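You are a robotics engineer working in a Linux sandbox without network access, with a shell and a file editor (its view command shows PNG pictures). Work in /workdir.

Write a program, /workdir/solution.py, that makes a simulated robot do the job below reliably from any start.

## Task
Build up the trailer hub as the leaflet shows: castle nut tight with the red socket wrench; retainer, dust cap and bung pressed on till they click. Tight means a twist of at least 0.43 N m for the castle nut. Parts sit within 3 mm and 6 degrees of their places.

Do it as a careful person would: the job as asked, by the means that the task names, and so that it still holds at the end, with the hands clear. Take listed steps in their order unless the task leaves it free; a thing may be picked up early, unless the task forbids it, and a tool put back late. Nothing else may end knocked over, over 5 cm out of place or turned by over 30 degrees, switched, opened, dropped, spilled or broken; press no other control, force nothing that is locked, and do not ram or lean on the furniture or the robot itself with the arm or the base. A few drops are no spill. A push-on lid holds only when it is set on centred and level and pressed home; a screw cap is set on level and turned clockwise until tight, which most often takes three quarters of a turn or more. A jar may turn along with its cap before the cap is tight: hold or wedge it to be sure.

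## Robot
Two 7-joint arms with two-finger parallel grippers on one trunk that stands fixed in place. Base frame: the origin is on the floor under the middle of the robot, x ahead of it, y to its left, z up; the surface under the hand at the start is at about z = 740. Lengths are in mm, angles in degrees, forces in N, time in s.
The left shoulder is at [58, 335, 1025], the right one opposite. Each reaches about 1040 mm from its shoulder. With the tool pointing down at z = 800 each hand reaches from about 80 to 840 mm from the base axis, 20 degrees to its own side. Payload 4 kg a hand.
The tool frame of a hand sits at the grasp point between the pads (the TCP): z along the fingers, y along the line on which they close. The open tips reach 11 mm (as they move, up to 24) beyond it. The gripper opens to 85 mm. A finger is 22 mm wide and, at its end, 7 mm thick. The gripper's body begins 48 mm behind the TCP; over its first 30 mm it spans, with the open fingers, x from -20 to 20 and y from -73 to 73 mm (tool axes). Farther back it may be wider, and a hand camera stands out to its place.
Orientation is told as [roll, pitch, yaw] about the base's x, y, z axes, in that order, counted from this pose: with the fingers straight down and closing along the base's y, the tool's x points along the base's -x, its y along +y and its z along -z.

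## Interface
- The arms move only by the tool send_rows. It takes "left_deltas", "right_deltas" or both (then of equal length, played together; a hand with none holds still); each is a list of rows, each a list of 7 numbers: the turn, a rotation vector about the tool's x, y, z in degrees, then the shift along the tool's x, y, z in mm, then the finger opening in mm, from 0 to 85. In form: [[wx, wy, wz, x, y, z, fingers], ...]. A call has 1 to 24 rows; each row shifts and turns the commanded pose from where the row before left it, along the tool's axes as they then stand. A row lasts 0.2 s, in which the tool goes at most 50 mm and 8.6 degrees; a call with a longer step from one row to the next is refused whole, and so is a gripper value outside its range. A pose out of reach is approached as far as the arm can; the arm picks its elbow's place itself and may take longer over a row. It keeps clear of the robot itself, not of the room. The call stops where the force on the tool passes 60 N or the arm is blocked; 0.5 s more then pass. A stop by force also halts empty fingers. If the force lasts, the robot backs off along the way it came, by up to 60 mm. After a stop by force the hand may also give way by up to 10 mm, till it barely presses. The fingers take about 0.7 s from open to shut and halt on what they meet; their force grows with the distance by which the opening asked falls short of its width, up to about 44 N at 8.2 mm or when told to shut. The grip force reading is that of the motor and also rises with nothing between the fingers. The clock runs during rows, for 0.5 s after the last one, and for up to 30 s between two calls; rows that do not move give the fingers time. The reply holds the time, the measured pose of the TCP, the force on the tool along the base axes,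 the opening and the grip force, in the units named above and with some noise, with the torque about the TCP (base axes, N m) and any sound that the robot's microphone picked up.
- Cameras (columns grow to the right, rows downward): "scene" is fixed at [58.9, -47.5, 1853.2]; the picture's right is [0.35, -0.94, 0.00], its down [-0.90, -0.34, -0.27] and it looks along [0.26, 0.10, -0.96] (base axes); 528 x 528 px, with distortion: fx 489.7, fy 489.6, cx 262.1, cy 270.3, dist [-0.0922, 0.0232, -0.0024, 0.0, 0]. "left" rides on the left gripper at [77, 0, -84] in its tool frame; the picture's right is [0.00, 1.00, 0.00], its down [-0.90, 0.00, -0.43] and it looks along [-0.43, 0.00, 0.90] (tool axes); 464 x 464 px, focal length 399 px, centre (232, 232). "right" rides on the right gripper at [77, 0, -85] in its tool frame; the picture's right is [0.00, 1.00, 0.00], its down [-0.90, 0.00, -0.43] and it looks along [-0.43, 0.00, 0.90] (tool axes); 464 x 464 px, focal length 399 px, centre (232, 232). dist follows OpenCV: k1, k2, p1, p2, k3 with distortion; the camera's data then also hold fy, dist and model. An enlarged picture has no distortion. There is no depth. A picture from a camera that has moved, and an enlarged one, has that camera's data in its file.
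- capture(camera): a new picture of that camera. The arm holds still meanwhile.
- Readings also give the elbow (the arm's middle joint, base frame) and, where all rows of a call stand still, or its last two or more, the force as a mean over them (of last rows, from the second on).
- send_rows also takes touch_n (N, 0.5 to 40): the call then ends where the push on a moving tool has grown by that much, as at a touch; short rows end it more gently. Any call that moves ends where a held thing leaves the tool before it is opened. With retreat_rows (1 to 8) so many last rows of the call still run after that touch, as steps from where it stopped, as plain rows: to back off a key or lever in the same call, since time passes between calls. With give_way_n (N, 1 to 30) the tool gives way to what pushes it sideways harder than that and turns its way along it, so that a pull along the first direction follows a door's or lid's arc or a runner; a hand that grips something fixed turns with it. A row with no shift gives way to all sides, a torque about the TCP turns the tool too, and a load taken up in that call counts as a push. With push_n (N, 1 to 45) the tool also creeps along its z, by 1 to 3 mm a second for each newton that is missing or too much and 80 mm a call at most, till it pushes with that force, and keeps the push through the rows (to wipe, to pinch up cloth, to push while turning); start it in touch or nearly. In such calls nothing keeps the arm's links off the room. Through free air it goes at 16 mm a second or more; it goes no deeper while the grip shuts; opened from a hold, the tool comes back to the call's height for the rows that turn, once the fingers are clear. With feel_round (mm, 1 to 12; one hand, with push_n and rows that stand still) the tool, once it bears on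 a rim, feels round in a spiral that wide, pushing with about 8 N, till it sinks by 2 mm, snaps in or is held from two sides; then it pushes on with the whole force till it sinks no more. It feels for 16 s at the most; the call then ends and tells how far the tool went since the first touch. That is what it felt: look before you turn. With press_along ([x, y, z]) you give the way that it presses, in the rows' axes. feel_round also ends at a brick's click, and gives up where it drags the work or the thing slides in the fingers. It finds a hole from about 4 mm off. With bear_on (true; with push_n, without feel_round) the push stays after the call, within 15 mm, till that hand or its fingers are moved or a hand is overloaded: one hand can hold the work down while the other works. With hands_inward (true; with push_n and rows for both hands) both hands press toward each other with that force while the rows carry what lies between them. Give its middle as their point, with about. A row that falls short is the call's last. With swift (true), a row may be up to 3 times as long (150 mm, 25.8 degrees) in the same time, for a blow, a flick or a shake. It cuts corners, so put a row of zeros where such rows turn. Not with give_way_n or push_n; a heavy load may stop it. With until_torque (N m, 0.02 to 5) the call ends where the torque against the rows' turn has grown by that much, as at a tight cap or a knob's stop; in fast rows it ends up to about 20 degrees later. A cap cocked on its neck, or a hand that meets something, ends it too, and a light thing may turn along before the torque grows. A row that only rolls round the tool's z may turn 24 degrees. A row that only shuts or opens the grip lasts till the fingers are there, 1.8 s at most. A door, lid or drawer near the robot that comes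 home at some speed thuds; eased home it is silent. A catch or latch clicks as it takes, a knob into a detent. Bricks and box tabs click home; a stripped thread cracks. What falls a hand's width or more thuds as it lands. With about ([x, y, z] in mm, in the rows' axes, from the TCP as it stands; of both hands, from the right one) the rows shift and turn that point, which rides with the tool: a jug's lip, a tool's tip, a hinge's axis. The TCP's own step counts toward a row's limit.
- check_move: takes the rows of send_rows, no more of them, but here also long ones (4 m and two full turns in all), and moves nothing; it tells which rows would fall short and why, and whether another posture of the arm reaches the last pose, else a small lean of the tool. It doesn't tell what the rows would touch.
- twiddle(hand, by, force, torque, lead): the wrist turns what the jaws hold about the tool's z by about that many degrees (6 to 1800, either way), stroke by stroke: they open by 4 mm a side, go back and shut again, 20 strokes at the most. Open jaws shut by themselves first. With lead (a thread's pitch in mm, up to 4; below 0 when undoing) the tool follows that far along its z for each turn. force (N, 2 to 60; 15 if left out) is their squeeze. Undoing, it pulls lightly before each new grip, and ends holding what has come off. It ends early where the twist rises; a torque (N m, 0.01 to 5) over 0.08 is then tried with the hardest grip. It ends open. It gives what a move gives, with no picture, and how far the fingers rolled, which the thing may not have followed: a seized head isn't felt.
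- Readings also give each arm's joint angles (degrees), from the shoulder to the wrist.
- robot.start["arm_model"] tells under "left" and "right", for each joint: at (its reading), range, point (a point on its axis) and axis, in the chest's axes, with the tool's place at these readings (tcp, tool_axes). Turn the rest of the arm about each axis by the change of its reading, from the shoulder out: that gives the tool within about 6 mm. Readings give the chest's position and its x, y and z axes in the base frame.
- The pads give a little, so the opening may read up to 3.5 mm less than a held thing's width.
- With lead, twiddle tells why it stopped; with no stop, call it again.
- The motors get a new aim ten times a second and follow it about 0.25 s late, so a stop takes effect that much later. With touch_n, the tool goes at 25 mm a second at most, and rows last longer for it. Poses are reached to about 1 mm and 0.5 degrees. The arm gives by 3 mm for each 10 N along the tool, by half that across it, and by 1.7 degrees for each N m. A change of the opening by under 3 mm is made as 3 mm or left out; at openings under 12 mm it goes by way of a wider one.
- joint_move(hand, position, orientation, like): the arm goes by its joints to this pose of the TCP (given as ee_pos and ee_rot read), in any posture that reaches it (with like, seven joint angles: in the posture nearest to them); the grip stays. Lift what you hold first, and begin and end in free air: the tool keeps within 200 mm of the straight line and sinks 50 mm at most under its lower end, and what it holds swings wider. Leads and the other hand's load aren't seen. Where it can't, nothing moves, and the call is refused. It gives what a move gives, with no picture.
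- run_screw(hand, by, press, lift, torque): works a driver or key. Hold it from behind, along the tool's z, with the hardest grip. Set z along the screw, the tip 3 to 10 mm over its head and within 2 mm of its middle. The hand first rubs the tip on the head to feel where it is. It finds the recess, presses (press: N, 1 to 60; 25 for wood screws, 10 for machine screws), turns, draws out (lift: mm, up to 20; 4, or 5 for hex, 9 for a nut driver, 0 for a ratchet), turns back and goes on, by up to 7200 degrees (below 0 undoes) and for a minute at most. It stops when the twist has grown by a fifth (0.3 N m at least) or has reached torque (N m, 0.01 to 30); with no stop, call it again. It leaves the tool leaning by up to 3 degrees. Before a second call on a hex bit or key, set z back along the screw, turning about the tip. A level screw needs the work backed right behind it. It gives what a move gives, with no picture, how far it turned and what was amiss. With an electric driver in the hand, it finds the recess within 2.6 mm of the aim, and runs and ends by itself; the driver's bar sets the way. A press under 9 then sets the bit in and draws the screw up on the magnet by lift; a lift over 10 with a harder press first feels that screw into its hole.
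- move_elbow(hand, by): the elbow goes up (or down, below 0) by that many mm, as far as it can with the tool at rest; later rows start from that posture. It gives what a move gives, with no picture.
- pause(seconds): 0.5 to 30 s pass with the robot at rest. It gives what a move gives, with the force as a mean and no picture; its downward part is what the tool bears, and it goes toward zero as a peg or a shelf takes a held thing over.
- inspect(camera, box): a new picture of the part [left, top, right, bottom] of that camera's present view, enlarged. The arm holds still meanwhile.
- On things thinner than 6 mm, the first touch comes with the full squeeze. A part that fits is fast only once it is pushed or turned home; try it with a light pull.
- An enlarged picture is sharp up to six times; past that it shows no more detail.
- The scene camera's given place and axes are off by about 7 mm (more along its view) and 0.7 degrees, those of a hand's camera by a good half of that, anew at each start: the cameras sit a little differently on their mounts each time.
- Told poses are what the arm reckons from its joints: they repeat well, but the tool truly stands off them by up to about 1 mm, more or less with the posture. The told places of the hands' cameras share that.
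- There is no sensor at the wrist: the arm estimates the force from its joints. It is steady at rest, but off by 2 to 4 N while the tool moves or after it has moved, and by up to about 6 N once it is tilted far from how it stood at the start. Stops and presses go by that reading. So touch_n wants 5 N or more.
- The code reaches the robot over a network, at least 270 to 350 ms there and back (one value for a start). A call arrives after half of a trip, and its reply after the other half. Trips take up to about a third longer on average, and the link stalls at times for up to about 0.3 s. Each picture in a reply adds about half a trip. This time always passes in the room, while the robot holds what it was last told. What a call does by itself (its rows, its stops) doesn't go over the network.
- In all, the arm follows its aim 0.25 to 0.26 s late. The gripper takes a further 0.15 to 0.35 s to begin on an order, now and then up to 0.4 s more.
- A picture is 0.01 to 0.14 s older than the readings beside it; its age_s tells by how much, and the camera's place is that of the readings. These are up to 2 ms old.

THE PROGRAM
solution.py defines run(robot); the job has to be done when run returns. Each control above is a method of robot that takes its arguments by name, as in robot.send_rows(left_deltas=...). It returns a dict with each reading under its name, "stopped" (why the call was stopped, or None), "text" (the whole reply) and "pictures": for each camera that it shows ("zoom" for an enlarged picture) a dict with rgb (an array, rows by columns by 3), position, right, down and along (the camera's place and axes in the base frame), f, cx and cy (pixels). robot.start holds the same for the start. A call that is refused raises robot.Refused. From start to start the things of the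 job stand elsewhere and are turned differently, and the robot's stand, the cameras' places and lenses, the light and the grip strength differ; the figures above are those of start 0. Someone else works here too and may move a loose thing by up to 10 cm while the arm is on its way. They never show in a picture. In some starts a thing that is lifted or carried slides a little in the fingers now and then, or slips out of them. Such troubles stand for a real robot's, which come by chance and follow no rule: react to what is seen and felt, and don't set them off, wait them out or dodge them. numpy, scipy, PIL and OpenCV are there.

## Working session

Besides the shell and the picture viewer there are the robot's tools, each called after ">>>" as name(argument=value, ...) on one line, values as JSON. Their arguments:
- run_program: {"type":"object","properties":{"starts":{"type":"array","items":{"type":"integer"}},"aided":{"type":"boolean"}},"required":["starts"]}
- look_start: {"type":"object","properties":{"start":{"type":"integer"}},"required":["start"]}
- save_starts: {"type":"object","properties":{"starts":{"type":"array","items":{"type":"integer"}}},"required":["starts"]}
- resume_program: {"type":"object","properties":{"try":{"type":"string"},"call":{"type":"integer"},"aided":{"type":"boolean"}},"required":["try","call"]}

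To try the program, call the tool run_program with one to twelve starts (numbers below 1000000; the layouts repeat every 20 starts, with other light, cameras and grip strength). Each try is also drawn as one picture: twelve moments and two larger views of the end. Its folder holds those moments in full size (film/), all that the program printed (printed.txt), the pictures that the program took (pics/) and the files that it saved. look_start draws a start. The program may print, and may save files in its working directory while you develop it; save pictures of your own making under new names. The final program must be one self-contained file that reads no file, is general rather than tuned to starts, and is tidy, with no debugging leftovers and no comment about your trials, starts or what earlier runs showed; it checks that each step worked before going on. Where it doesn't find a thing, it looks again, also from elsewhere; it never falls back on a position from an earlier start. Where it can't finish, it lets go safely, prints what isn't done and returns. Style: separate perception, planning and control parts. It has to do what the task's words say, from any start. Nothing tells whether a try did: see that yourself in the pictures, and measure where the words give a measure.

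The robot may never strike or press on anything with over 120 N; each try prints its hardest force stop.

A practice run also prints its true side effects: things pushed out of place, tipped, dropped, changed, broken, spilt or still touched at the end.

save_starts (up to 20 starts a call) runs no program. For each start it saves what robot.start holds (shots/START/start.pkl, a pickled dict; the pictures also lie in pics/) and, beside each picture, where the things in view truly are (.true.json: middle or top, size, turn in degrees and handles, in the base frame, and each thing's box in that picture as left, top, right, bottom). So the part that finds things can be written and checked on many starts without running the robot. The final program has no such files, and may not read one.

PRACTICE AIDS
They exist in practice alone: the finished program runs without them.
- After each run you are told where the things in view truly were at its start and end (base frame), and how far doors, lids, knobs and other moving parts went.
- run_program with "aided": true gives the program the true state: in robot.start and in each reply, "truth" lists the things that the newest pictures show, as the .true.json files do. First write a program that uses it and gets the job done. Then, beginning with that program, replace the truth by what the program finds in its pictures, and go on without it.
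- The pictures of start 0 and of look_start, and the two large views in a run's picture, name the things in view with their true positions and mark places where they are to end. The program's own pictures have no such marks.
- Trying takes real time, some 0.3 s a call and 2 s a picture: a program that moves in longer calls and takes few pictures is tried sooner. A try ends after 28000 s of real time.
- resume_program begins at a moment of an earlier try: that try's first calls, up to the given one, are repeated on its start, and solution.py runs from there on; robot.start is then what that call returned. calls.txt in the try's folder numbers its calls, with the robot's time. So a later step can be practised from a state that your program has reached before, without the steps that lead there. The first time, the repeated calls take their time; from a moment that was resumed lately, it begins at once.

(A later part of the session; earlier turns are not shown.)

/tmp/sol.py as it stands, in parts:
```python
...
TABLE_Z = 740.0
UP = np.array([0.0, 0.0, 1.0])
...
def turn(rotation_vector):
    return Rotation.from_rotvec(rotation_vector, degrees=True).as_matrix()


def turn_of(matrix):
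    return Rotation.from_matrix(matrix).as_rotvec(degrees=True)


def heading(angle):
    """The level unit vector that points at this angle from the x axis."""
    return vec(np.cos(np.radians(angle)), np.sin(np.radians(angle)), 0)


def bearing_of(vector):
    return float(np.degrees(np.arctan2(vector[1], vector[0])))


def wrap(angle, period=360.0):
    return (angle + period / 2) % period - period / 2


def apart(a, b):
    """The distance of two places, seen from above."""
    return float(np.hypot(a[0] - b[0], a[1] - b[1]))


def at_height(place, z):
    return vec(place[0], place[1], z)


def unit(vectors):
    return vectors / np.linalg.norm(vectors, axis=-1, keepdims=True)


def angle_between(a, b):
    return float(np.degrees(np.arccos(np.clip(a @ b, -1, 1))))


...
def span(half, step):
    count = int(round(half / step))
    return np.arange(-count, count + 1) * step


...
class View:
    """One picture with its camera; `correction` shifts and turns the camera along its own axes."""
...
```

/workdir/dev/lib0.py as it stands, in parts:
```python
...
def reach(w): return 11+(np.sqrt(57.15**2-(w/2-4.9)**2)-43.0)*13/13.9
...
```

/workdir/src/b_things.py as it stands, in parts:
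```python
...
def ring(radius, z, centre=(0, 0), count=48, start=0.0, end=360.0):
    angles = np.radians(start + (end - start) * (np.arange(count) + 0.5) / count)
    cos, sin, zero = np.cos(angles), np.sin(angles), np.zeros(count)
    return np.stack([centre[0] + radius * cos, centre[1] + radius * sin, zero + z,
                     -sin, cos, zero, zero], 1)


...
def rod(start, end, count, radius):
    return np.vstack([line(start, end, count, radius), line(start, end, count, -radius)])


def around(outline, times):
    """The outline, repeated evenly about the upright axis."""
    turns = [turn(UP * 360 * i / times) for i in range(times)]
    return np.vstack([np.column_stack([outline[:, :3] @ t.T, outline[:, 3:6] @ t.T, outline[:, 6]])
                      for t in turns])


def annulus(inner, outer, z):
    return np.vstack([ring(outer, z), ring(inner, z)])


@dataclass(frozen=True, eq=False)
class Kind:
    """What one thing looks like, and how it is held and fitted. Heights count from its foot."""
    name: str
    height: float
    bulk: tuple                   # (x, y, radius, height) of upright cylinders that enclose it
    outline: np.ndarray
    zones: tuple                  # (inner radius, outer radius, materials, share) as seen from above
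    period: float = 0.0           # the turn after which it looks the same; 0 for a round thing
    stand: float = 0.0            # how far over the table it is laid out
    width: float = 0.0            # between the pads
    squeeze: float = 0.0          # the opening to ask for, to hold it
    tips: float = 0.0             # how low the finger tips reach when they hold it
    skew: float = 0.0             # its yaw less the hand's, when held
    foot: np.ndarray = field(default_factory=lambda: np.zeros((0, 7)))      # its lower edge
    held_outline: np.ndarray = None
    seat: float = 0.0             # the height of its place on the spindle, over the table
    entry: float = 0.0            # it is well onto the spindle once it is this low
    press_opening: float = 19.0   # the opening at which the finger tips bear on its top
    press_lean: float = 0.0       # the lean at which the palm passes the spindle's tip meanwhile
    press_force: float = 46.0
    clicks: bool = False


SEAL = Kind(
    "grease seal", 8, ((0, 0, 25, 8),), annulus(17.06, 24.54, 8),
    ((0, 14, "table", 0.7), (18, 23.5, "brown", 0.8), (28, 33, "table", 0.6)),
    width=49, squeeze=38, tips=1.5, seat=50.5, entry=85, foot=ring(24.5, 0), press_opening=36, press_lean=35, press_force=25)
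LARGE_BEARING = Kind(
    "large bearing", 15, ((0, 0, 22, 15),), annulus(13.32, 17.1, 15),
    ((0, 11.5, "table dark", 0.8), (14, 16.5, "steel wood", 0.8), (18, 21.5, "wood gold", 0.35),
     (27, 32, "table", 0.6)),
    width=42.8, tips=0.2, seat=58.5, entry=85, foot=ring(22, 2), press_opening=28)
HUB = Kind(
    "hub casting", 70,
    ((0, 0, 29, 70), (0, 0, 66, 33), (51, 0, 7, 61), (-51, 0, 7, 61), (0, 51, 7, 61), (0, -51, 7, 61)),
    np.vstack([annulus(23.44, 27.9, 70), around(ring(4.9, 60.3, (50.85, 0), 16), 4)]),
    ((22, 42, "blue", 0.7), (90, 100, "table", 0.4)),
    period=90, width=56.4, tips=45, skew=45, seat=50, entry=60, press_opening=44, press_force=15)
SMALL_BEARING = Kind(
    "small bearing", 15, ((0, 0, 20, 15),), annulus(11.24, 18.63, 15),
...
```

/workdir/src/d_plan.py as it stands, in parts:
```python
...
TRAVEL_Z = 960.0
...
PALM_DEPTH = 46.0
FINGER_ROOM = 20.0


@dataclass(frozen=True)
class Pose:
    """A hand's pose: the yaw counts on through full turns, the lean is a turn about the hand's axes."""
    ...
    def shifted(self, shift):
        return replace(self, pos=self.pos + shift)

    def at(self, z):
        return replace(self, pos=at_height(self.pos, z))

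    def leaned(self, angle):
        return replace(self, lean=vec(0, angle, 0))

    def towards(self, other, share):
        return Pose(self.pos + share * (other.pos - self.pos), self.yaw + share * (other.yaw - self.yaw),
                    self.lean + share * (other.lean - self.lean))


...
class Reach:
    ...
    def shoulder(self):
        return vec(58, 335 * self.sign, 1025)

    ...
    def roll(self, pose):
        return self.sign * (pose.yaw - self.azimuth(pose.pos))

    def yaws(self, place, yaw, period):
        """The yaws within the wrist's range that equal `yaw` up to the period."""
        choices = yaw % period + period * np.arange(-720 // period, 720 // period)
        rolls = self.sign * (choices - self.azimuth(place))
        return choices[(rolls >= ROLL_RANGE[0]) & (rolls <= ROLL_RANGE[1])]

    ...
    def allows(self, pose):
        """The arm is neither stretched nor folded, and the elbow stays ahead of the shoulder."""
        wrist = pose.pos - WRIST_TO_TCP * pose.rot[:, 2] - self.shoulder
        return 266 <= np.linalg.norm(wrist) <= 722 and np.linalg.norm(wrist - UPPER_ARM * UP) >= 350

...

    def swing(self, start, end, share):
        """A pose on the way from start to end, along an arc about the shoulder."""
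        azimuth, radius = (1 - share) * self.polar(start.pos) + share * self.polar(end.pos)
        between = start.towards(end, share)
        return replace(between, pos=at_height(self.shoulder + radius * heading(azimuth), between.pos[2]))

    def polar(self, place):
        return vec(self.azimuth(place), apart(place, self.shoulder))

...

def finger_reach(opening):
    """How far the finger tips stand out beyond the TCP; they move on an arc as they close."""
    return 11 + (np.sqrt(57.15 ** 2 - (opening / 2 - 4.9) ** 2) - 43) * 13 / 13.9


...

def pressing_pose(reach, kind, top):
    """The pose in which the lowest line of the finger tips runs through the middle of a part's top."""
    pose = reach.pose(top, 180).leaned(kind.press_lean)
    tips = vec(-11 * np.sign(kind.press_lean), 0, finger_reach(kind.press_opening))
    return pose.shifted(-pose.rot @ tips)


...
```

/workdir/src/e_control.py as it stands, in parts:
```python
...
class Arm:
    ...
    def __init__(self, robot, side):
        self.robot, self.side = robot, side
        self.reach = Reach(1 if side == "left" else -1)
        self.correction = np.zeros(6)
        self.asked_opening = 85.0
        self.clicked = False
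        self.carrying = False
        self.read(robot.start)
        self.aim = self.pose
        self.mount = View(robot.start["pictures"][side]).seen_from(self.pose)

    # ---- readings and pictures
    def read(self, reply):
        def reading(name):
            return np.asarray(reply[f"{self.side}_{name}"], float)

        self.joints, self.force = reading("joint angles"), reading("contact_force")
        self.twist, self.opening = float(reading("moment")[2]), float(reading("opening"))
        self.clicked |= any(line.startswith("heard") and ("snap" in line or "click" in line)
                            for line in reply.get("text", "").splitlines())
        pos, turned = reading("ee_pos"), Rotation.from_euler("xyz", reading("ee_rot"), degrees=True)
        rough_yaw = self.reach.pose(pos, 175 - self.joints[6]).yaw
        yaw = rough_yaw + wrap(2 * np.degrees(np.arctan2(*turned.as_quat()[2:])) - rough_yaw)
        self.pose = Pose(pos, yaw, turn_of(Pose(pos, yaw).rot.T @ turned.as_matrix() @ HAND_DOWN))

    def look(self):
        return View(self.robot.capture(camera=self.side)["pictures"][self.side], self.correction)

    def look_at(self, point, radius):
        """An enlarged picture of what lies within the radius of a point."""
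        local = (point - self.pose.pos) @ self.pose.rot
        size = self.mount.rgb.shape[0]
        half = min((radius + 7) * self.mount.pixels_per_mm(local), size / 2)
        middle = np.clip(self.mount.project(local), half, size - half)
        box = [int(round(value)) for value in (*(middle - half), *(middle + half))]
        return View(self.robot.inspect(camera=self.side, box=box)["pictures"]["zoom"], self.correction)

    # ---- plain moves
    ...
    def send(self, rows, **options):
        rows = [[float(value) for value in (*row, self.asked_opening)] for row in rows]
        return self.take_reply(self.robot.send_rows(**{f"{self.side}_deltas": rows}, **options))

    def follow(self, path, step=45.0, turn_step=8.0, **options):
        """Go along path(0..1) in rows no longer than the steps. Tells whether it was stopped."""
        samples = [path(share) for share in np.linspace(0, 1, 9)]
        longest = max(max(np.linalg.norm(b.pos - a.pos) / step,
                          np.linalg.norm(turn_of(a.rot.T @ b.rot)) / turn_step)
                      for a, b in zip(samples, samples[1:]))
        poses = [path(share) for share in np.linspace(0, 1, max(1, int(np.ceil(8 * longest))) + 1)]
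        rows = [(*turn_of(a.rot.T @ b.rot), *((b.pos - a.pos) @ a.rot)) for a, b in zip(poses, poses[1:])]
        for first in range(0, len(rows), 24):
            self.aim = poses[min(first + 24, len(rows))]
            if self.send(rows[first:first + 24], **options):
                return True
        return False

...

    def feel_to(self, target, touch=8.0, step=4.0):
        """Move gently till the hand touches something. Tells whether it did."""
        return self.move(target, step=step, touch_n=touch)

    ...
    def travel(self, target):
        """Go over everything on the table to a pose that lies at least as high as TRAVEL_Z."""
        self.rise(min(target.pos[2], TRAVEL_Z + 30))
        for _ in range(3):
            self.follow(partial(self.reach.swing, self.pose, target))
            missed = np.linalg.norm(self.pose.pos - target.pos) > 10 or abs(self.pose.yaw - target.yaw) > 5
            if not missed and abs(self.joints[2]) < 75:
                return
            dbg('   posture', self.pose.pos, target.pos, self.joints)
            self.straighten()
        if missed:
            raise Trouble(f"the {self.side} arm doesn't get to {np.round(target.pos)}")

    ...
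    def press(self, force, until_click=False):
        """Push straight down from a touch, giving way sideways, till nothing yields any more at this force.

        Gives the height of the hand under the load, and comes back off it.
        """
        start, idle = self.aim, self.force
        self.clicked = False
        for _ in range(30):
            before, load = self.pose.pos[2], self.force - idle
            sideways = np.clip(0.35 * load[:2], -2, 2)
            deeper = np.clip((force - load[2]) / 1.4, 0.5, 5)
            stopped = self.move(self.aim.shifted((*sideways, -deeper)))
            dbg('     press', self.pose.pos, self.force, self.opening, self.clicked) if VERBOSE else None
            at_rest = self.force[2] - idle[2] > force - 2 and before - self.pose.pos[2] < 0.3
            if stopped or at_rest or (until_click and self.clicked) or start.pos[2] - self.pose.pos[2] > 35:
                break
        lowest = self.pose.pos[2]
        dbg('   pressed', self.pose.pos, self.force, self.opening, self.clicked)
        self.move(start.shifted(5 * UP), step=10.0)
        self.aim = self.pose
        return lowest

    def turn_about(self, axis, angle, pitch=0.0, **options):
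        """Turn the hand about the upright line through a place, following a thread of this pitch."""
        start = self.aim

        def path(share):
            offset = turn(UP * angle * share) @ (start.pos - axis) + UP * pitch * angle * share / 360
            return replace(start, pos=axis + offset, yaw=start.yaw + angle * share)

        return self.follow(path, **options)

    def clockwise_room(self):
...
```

```bash
cd /workdir; cp -r src /tmp/src_v1; python3 - <<'E'
p='src/b_things.py'; s=open(p).read()
a=s.index('@dataclass(frozen=True, eq=False)\nclass Kind')
s=s[:a]+'''@dataclass(frozen=True, eq=False)
class Kind:
    """What one thing looks like, and how it is held and fitted. Heights count from its foot."""
    name: str
    profile: tuple                # (radius, height) of the corners of its body, from the foot up
    outline: np.ndarray           # the edges that show from above when it stands upright
    zones: tuple                  # (inner radius, outer radius, materials, share) as seen from above
    bulk: tuple = ()              # (x, y, radius, height) of upright cylinders round what stands out
    period: float = 0.0           # the turn after which it looks the same; 0 for a round thing
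    stand: float = 0.0            # how far over the table it is laid out

    width: float = 0.0            # between the pads
    squeeze: float = 0.0          # the opening to ask for, to hold it
    tips: float = 0.0             # how low the finger tips reach when they hold it
    skew: float = 0.0             # its yaw less the hand's, when held
    foot: np.ndarray = None       # its lower edge
    held_outline: np.ndarray = None

    seat: float = 0.0             # the height of its place on the spindle, over the table
    entry: float = 0.0            # it is well onto the spindle once it is this low
    press_opening: float = 19.0   # the opening at which the finger tips bear on its top
    press_lean: float = 0.0       # the lean at which the palm passes the spindle's tip meanwhile
    press_force: float = 46.0
    clicks: bool = False

    materials: str = "steel"
    details: np.ndarray = None    # its edges besides those of the profile
    lying: tuple = (90, 0)        # its tilt, and its turn about its own axis, when it lies on its side
    waist: float = 0.0            # where the pads take it when it isn't upright
    reversible: bool = False

    @property
    def height(self):
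        return self.profile[-1][1]

    @property
    def radius(self):
        return max(radius for radius, _ in self.profile)

    @property
    def extent(self):
        """How far its outline reaches from its axis."""
        return float(np.hypot(*self.outline[:, :2].T).max())

    @cached_property
    def edges(self):
        """Its edges on all sides, hidden or not."""
        if self.period == 60:
            return self.details
        rings = [ring(radius, z, count=int(2 * radius)) for radius, z in self.profile]
        sides = [rod((0, 0, low), (0, 0, high), int((high - low) / 2), np.linspace(lower, upper, int((high - low) / 2)))
                 for (lower, low), (upper, high) in zip(self.profile, self.profile[1:]) if high - low > 5]
        return np.vstack(rings + sides + [self.details])


def bores(*openings):
    return np.vstack([ring(radius, z, count=int(2 * radius) + 6) for radius, z in openings])


SEAL = Kind(
    "grease seal", ((24.7, 0), (24.7, 8)), annulus(17.06, 24.54, 8),
    ((0, 14, "table", 0.7), (18, 23.5, "brown", 0.8), (28, 33, "table", 0.6)),
    width=49, squeeze=38, tips=1.5, foot=ring(24.5, 0),
    seat=50.5, entry=85, press_opening=36, press_lean=35,
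    materials="brown", details=bores((17, 0), (17, 8)), waist=4)
LARGE_BEARING = Kind(
    "large bearing", ((22, 0), (17.1, 15)), annulus(13.32, 17.1, 15),
    ((0, 11.5, "table dark", 0.8), (14, 16.5, "steel wood", 0.8), (18, 21.5, "wood gold", 0.35),
     (27, 32, "table", 0.6)),
    width=42.8, tips=0.2, foot=ring(22, 2),
    seat=58.5, entry=85, press_opening=28,
    materials="steel wood gold", details=bores((13.3, 0), (13.3, 15)), lying=(108, 0), waist=3)
HUB = Kind(
    "hub casting", ((29, 0), (29, 70)),
    np.vstack([annulus(23.44, 27.9, 70), around(ring(4.9, 60.3, (50.85, 0), 16), 4)]),
    ((22, 42, "blue", 0.7), (90, 100, "table", 0.4)),
    bulk=((0, 0, 66, 33), (51, 0, 7, 61), (-51, 0, 7, 61), (0, 51, 7, 61), (0, -51, 7, 61)), period=90,
    width=56.4, tips=45, skew=45, foot=np.zeros((0, 7)),
    seat=50, entry=60, press_opening=44, press_force=15,
    materials="blue", details=bores((23.4, 70)), waist=55)
SMALL_BEARING = Kind(
    "small bearing", ((14.5, 0), (19.4, 15)), annulus(11.24, 18.63, 15),
    ((0, 9, "table", 0.8), (12, 14, "steel", 0.8), (14, 17.5, "steel", 0.9), (22, 26, "table", 0.75)),
    width=38.8, tips=8, foot=ring(20, 11),
    seat=101, entry=120,
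    materials="steel wood gold", details=bores((11.2, 0), (11.2, 15)), lying=(72, 0), waist=12)
WASHER = Kind(
    "spindle washer", ((16.4, 0), (16.4, 4)), annulus(9.16, 16.27, 4),
    ((10, 15.5, "steel", 0.8), (19, 26, "wood", 0.8)), stand=18,
    width=31.9, tips=0.7, foot=ring(17, 0.7),
    seat=116, entry=128, press_force=15,
    details=bores((9.2, 0), (9.2, 4)), waist=2, reversible=True)
NUT = Kind(
    "castle nut", ((12, 0), (12, 14)),
    around(np.vstack([line((12.0, -4.5, 14), (12.0, 4.5, 14), 9), ring(8.15, 14, (0, 0), 5, -12, 12)]), 6),
    ((8.5, 12, "gold", 0.7), (17, 22, "table", 0.75)), period=60,
    width=24, tips=6, skew=30, foot=around(line((12, -6, 0), (12, 6, 0), 12), 6),
    seat=119.5, entry=132.5,
    materials="gold", details=np.vstack([around(np.vstack([line((12, -6, 0), (12, 6, 0), 6), line((12, -4.5, 14), (12, 4.5, 14), 6)]), 6), bores((8.15, 0), (8.15, 14))]), waist=7)
WRENCH = Kind(
    "red socket wrench", ((17.7, 0), (17.7, 35.4), (11, 35.5), (11, 78)),
    np.vstack([ring(11.12, 78), around(rod((16, 0, 68), (56, 0, 68), 14, 6.92), 2)]),
    ((0, 9, "steel wood dark table", 0.8), (14, 28, "red", 0.16), (40, 56, "red", 0.07)),
    bulk=tuple((x, 0, 9, 76) for x in (-52, -38, -24, 24, 38, 52)), period=180,
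    width=35.5, tips=18, skew=206,
    held_outline=np.vstack([rod((18, 0, 68.7), (52, 0, 68.7), 20, 6.95), line((0, 0, 42), (0, 0, 60), 8, 11),
                            ring(17.7, 35.4, (0, 0), 20, -80, 10), ring(17.7, 2.8, (0, 0), 20, -80, 20)]),
    seat=120, entry=128,
    materials="red steel dark", details=around(rod((16, 0, 68.7), (56, 0, 68.7), 20, 6.95), 2), lying=(100, 90), waist=20)
RETAINER = Kind(
    "nut retainer", ((17, 0), (17, 12)), annulus(5.32, 16.88, 12),
    ((6.5, 16, "dark", 0.85), (20, 25, "table", 0.75)),
    width=33.3, tips=2, foot=ring(16.9, 0),
    seat=125, entry=134, press_opening=14, clicks=True,
    materials="dark black", details=bores((15, 0), (5.3, 12)), waist=6)
CAP = Kind(
    "dust cap", ((25, 0), (25, 4), (22, 4.1), (22, 35), (19.6, 38)), np.vstack([ring(19.63, 38), ring(8.89, 37)]),
    ((0, 6.5, "table dark black blue", 0.8), (9.5, 12, "steel", 0.85), (12, 18.5, "steel", 0.9),
     (21, 25, "steel dark", 0.2), (32, 38, "table", 0.5)),
    width=43.7, tips=14, foot=ring(24.5, 4),
    seat=116, entry=122, clicks=True,
    details=bores((20, 0), (8.9, 38)), lying=(95, 0), waist=21)
BUNG = Kind(
    "rubber bung", ((8.5, 0), (8.5, 4.9), (13, 5), (13, 12.5), (11.9, 14)), ring(12.97, 13.5, count=72),
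    ((0, 11.5, "red", 0.95), (17, 22, "table", 0.85)),
    width=25.5, squeeze=21.5, tips=7.5,
    held_outline=np.vstack([around(ring(11.92, 14, (0, 0), 24, -65, 65), 2), ring(13, 4.9, (0, 0), 24, 130, 230)]),
    seat=149, entry=157, press_opening=0, clicks=True,
    materials="red", details=np.zeros((0, 7)), waist=9)
SPINDLE = Kind(
    "spindle", ((13, 0), (5, 143)),
    around(np.vstack([ring(9.4, 11.2, (54, 54), 24), line((70, -62, 10), (70, 62, 10), 12)]), 4),
    ((28, 62, "dark black", 0.8), (102, 112, "table", 0.5)),
    bulk=((0, 0, 23, 58), (0, 0, 72, 10)) + tuple((x, y, 29, 18) for x in (-50, 50) for y in (-50, 50)),
    period=90)
SPINDLE_TIP = ring(3.5, SPINDLE.height, count=24)
STAND_RADIUS = 43
THREAD_PITCH = 2.0

PARTS = (SEAL, LARGE_BEARING, HUB, SMALL_BEARING, WASHER, NUT, RETAINER, CAP, BUNG)
LOOSE = PARTS + (WRENCH,)


@dataclass(frozen=True)
class Thing:
    """A thing as it was seen: the middle of its foot, its axes, and how well it matched (0 to 1)."""
    kind: Kind
    pos: np.ndarray
    rot: np.ndarray = field(default_factory=lambda: np.eye(3))
    match: float = 0.0

    @property
    def yaw(self):
        return bearing_of(self.rot[:, 0])

    @property
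    def axis(self):
        return self.rot[:, 2]

    @property
    def tilt(self):
        return angle_between(self.axis, UP)

    @property
    def upright(self):
        return self.tilt < 35

    @property
    def on_its_side(self):
        return 35 <= self.tilt <= 145

    @property
    def top(self):
        return self.pos + self.axis * self.kind.height

    @property
    def middle(self):
        return (self.pos + self.top) / 2

    @property
    def waist(self):
        return self.pos + self.axis * self.kind.waist

    @property
    def lowest(self):
        """The height of its lowest point."""
        sine = np.hypot(*self.axis[:2])
        return min(self.pos[2] + z * self.axis[2] - radius * sine for radius, z in self.kind.profile)

    def moved(self, shift=(0, 0, 0), rotation=(0, 0, 0), about=None):
        """Turned about a point (its top, if none is given) and shifted, along the frame's axes."""
        about, rot = self.top if about is None else about, turn(rotation)
        return replace(self, pos=about + rot @ (self.pos - about) + shift, rot=rot @ self.rot)

    def laid_on(self, place):
        """Shifted to rest on a level surface, with its middle over the given point of it."""
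        return self.moved(place - at_height(self.middle, self.lowest))

    def seen_from(self, pose):
        return replace(self, pos=(self.pos - pose.pos) @ pose.rot, rot=pose.rot.T @ self.rot)

    def carried_by(self, pose):
        return replace(self, pos=pose.pos + pose.rot @ self.pos, rot=pose.rot @ self.rot)


'''
open(p,'w').write(s)

p='src/d_plan.py'; s=open(p).read()
s=s.replace('''    def swing(self, start, end, share):
        """A pose on the way from start to end, along an arc about the shoulder."""
        azimuth, radius = (1 - share) * self.polar(start.pos) + share * self.polar(end.pos)
        between = start.towards(end, share)
        return replace(between, pos=at_height(self.shoulder + radius * heading(azimuth), between.pos[2]))
''','''    def swing(self, start, end):
        """The way from start to end along an arc about the shoulder."""
        way = []
        for share in np.linspace(0, 1, WAY_POINTS):
            azimuth, radius = (1 - share) * self.polar(start.pos) + share * self.polar(end.pos)
            pose = start.towards(end, share)
            way.append(replace(pose, pos=at_height(self.shoulder + radius * heading(azimuth), pose.pos[2])))
        return way
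''')
s=s.replace('FINGER_ROOM = 20.0\n','FINGER_ROOM = 20.0\nCARRY_GAP = 20.0\nWAY_POINTS = 33\n')
a=s.index('def finger_reach')
s=s[:a]+'''def in_steps(way, step, turn_step):
    """The same way, cut into even steps that are no longer than those given."""
    efforts = [max(np.linalg.norm(b.pos - a.pos) / step,
                   np.hypot(b.yaw - a.yaw, np.linalg.norm(b.lean - a.lean)) / turn_step, 1e-6)
               for a, b in zip(way, way[1:])]
    marks = np.cumsum([0, *efforts])
    places = np.interp(np.linspace(0, marks[-1], int(np.ceil(marks[-1])) + 1), marks, np.arange(len(way)))
    legs = np.minimum(places.astype(int), len(way) - 2)
    return [way[leg].towards(way[leg + 1], place - leg) for leg, place in zip(legs, places)]


def finger_reach(opening):
    """How far the finger tips stand out beyond the TCP; they move on an arc as they close."""
    return 11 + (np.sqrt(57.15 ** 2 - (opening / 2 - 4.9) ** 2) - 43) * 13 / 13.9


def cylinders_of(thing):
    """Upright cylinders that enclose a standing thing, as rows of x, y, top z and radius."""
    bulk = np.array([(0, 0, thing.kind.radius, thing.kind.height), *thing.kind.bulk], float)
    return np.column_stack([thing.pos + bulk[:, [0, 1, 3]] @ thing.rot.T, bulk[:, 2]])


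def leaflet_cylinders(foot):
    """The leaflet as a sheet that leans back from its foot line."""
    start, end = (at_height(corner, TABLE_Z) for corner in sorted(foot, key=lambda corner: corner[1]))
    slope = UP + 0.45 * unit(np.cross(end - start, UP))
    points = np.linspace(start, end, 30)[:, None] + np.linspace(5, 265, 14)[:, None] * slope
    return np.column_stack([points.reshape(-1, 3), np.full(30 * 14, 8.0)])


def clearance(pose, opening, cylinders):
    """The least gap between the hand and the cylinders."""
    half = opening / 2
    boxes = np.array([(-12, 12, half + 14, finger_reach(opening) + 3), (-17, 17, half + 30, -18),
                      (-21, 21, max(65, half + 35), -45), (-56, 100, 25, -80), (-42, 42, 42, -92),
                      (30, 82, 52, -126)])
    back, front, side, bottom = boxes.T[:, :, None]
    heights = (cylinders[:, 2:3] - TABLE_Z) * (0, 0, 1, 0)
    discs = np.vstack([cylinders - share * heights for share in (0, 0.25, 0.5, 0.75)])
    x, y, z = ((discs[:, :3] - pose.pos) @ pose.rot).T
    beside = np.hypot(np.maximum(np.maximum(back - x, x - front), 0), np.maximum(np.abs(y) - side, 0))
    beyond = z - bottom - discs[:, 3] * np.hypot(*pose.rot[:2, 2])
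    return float(np.maximum(beside - discs[:, 3], beyond).min())


def room_round(thing, cylinders):
    """The least gap between a carried thing and the table or the cylinders."""
    own = cylinders_of(thing)
    beside = np.linalg.norm(own[:, None, :2] - cylinders[:, :2], axis=2) - own[:, 3:] - cylinders[:, 3]
    beside -= thing.kind.height * np.hypot(*thing.axis[:2])
    return float(min(thing.lowest - TABLE_Z, np.maximum(beside, thing.lowest - cylinders[:, 2]).min()))


def carrying_way(reach, hold, start, end, cylinders):
    """A way that leads the held thing close over whatever is beneath it, so that it can't fall far."""
    def eased(pose):
        return reach.eased(pose) or pose

    def lowest_free(pose):
        for z in np.arange(TABLE_Z + CARRY_GAP, TRAVEL_Z + 20, 5.0):
            if (room_round(hold.carried_by(pose.at(z)), cylinders) >= CARRY_GAP
                    and clearance(eased(pose.at(z)), hold.kind.width, cylinders) >= CARRY_GAP / 2):
                break
        return z

    way = reach.swing(start, end)
    run = np.cumsum([0] + [apart(a.pos, b.pos) + 0.5 * abs(a.yaw - b.yaw) for a, b in zip(way, way[1:])])
    floors = np.array([lowest_free(pose) for pose in way])
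    heights = (floors - 1.5 * np.maximum(np.abs(run - run[:, None]) - 10, 0)).max(axis=1)
    return [eased(pose.at(z)) for pose, z in zip(way, heights)] + [eased(end)]


def grasp_yaws(reach, thing):
    """The hand's yaws in which the pads close well on a thing."""
    kind = thing.kind
    if thing.on_its_side:
        return reach.yaws(thing.pos, bearing_of(thing.axis), 180)
    if kind.period:
        return reach.yaws(thing.pos, thing.yaw - kind.skew, kind.period)
    return reach.yaws(thing.pos, reach.pose(thing.pos, 180).yaw, 10)


def grasp_pose(thing, yaw, lean):
    """The pose in which the finger tips close on the thing at the height that suits it."""
    kind = thing.kind
    pose = Pose(thing.pos, yaw).leaned(lean)
    corner = 11 * abs(np.sin(np.radians(lean)))
    if thing.upright:
        tips = thing.pos + UP * (kind.tips + corner)
    else:
        tips = thing.waist + 8 * pose.rot[:, 2]
        tips[2] = max(tips[2], thing.lowest + 0.7 + corner)
    return replace(pose, pos=tips - finger_reach(kind.width) * pose.rot[:, 2])


def grasp_choices(reach, thing, cylinders):
    """The grasps that an arm can make, as (merit, pose): roomy, upright and at ease is best."""
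    choices = []
    for yaw in grasp_yaws(reach, thing):
        poses = (grasp_pose(thing, yaw, lean) for lean in sorted(span(18, 1.0), key=abs))
        pose = next((pose for pose in poses if reach.allows(pose)), None)
        if pose is None or reach.eased(pose.at(TRAVEL_Z)) is None:
            continue
        gap = clearance(pose, thing.kind.width + FINGER_ROOM, cylinders)
        merit = (min(gap, 25) + 3 * min(gap - 6, 0) - 1.2 * abs(pose.lean[1])
                 - 0.02 * abs(reach.roll(pose) - 180) - 0.02 * abs(apart(thing.pos, reach.shoulder) - 480))
        choices.append((merit, pose))
    return choices


def tipping_way(thing, start, angle):
    """The way on which the hand lifts a thing and tips it about the line between the pads."""
    waist, lift = thing.seen_from(start).waist, UP * (thing.kind.radius + 8)
    poses = (start.leaned(start.lean[1] + angle * share) for share in np.linspace(0, 1, 9))
    return [replace(pose, pos=thing.waist + lift - pose.rot @ waist) for pose in poses]


def tipping_choice(reach, thing, cylinders):
    """A grasp and an angle that tip a fallen thing on towards upright where it lies, or None.

    The hand leans across the arm's direction, and farther to the side where its camera goes up.
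    """
    size = min(thing.tilt, 95) if thing.on_its_side else 180 - thing.kind.lying[0]
    choices = []
    for yaw in grasp_yaws(reach, thing):
        askew = abs(wrap(reach.roll(Pose(thing.pos, yaw)) - 90, 180))
        for angle in (-size, size):
            start = grasp_pose(thing, yaw, 8 - angle / 2)
            if askew > 45 or (thing.on_its_side and angle * np.cross(start.rot[:, 1], thing.axis)[2] < 0):
                continue
            way = [start, *tipping_way(thing, start, angle), grasp_pose(thing, yaw, 8 + angle / 2)]
            gap = min(clearance(pose, thing.kind.width + FINGER_ROOM, cylinders) for pose in way)
            if gap > 12 and all(reach.allows(pose) for pose in way):
                choices.append((min(gap, 40) - 0.3 * askew - 0.1 * abs(start.lean[1]), start, angle))
    return max(choices, key=lambda choice: choice[0])[1:] if choices else None


def tipping_spot(reach, hold, near, cylinders, is_bare):
    """The nearest pose that lays a held, fallen thing where there is room to tip it, or None."""
    places = [at_height(reach.shoulder + radius * heading(azimuth), TABLE_Z)
              for radius in (420, 480, 540) for azimuth in span(60, 6)]
    for place in sorted(filter(is_bare, places), key=partial(apart, near.pos)):
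        pose = reach.pose(place, 90 if reach.roll(near) < 180 else 270)
        carried = hold.carried_by(pose)
        laid = carried.laid_on(place)
        if tipping_choice(reach, laid, cylinders + (0, 0, 0, 15)):
            return pose.shifted(laid.pos - carried.pos)
    return None


'''+s[s.index('def pressing_pose'):]
open(p,'w').write(s)

p='src/e_control.py'; s=open(p).read()
a=s.index('    def follow('); b=s.index('    def feel_to')
s=s[:a]+'''    def follow(self, way, step=45.0, turn_step=8.0, **options):
        """Go through the poses in rows no longer than the steps. Tells whether it was stopped."""
        poses = in_steps([self.aim, *way], step, turn_step)
        rows = [(*turn_of(a.rot.T @ b.rot), *((b.pos - a.pos) @ a.rot)) for a, b in zip(poses, poses[1:])]
        for first in range(0, len(rows), 24):
            self.aim = poses[min(first + 24, len(rows))]
            if self.send(rows[first:first + 24], **options):
                return True
        return False

    def move(self, target, **options):
        return self.follow([target], **options)

'''+s[b:]
s=s.replace('''            self.follow(partial(self.reach.swing, self.pose, target))
''','''            self.aim = self.pose
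            self.follow(self.reach.swing(self.pose, target))
''')
s=s.replace('''        start = self.aim

        def path(share):
            offset = turn(UP * angle * share) @ (start.pos - axis) + UP * pitch * angle * share / 360
            return replace(start, pos=axis + offset, yaw=start.yaw + angle * share)

        return self.follow(path, **options)
''','''        start = self.aim
        way = [replace(start, pos=axis + turn(UP * part) @ (start.pos - axis) + UP * pitch * part / 360,
                       yaw=start.yaw + part) for part in np.linspace(0, angle, WAY_POINTS)]
        return self.follow(way, **options)
''')
s=s.replace('''        self.clicked |= any(line.startswith("heard") and ("snap" in line or "click" in line)
                            for line in reply.get("text", "").splitlines())
''','''        self.listen(reply)
''')
s=s.replace('''    def look(self):
        return View(self.robot.capture(camera=self.side)["pictures"][self.side], self.correction)
''','''    def listen(self, reply):
        self.clicked |= any(line.startswith("heard") and ("snap" in line or "click" in line)
                            for line in reply.get("text", "").splitlines())

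    def view_in(self, reply, name):
        self.listen(reply)
        return View(reply["pictures"][name], self.correction)

    def look(self):
        return self.view_in(self.robot.capture(camera=self.side), self.side)
''')
s=s.replace('''        return View(self.robot.inspect(camera=self.side, box=box)["pictures"]["zoom"], self.correction)
''','''        return self.view_in(self.robot.inspect(camera=self.side, box=box), "zoom")
''')
s=s.replace('''        self.clicked = False
        for _ in range(30):''','''        for _ in range(30):''')
open(p,'w').write(s)
E
```

```text
(no output)
```

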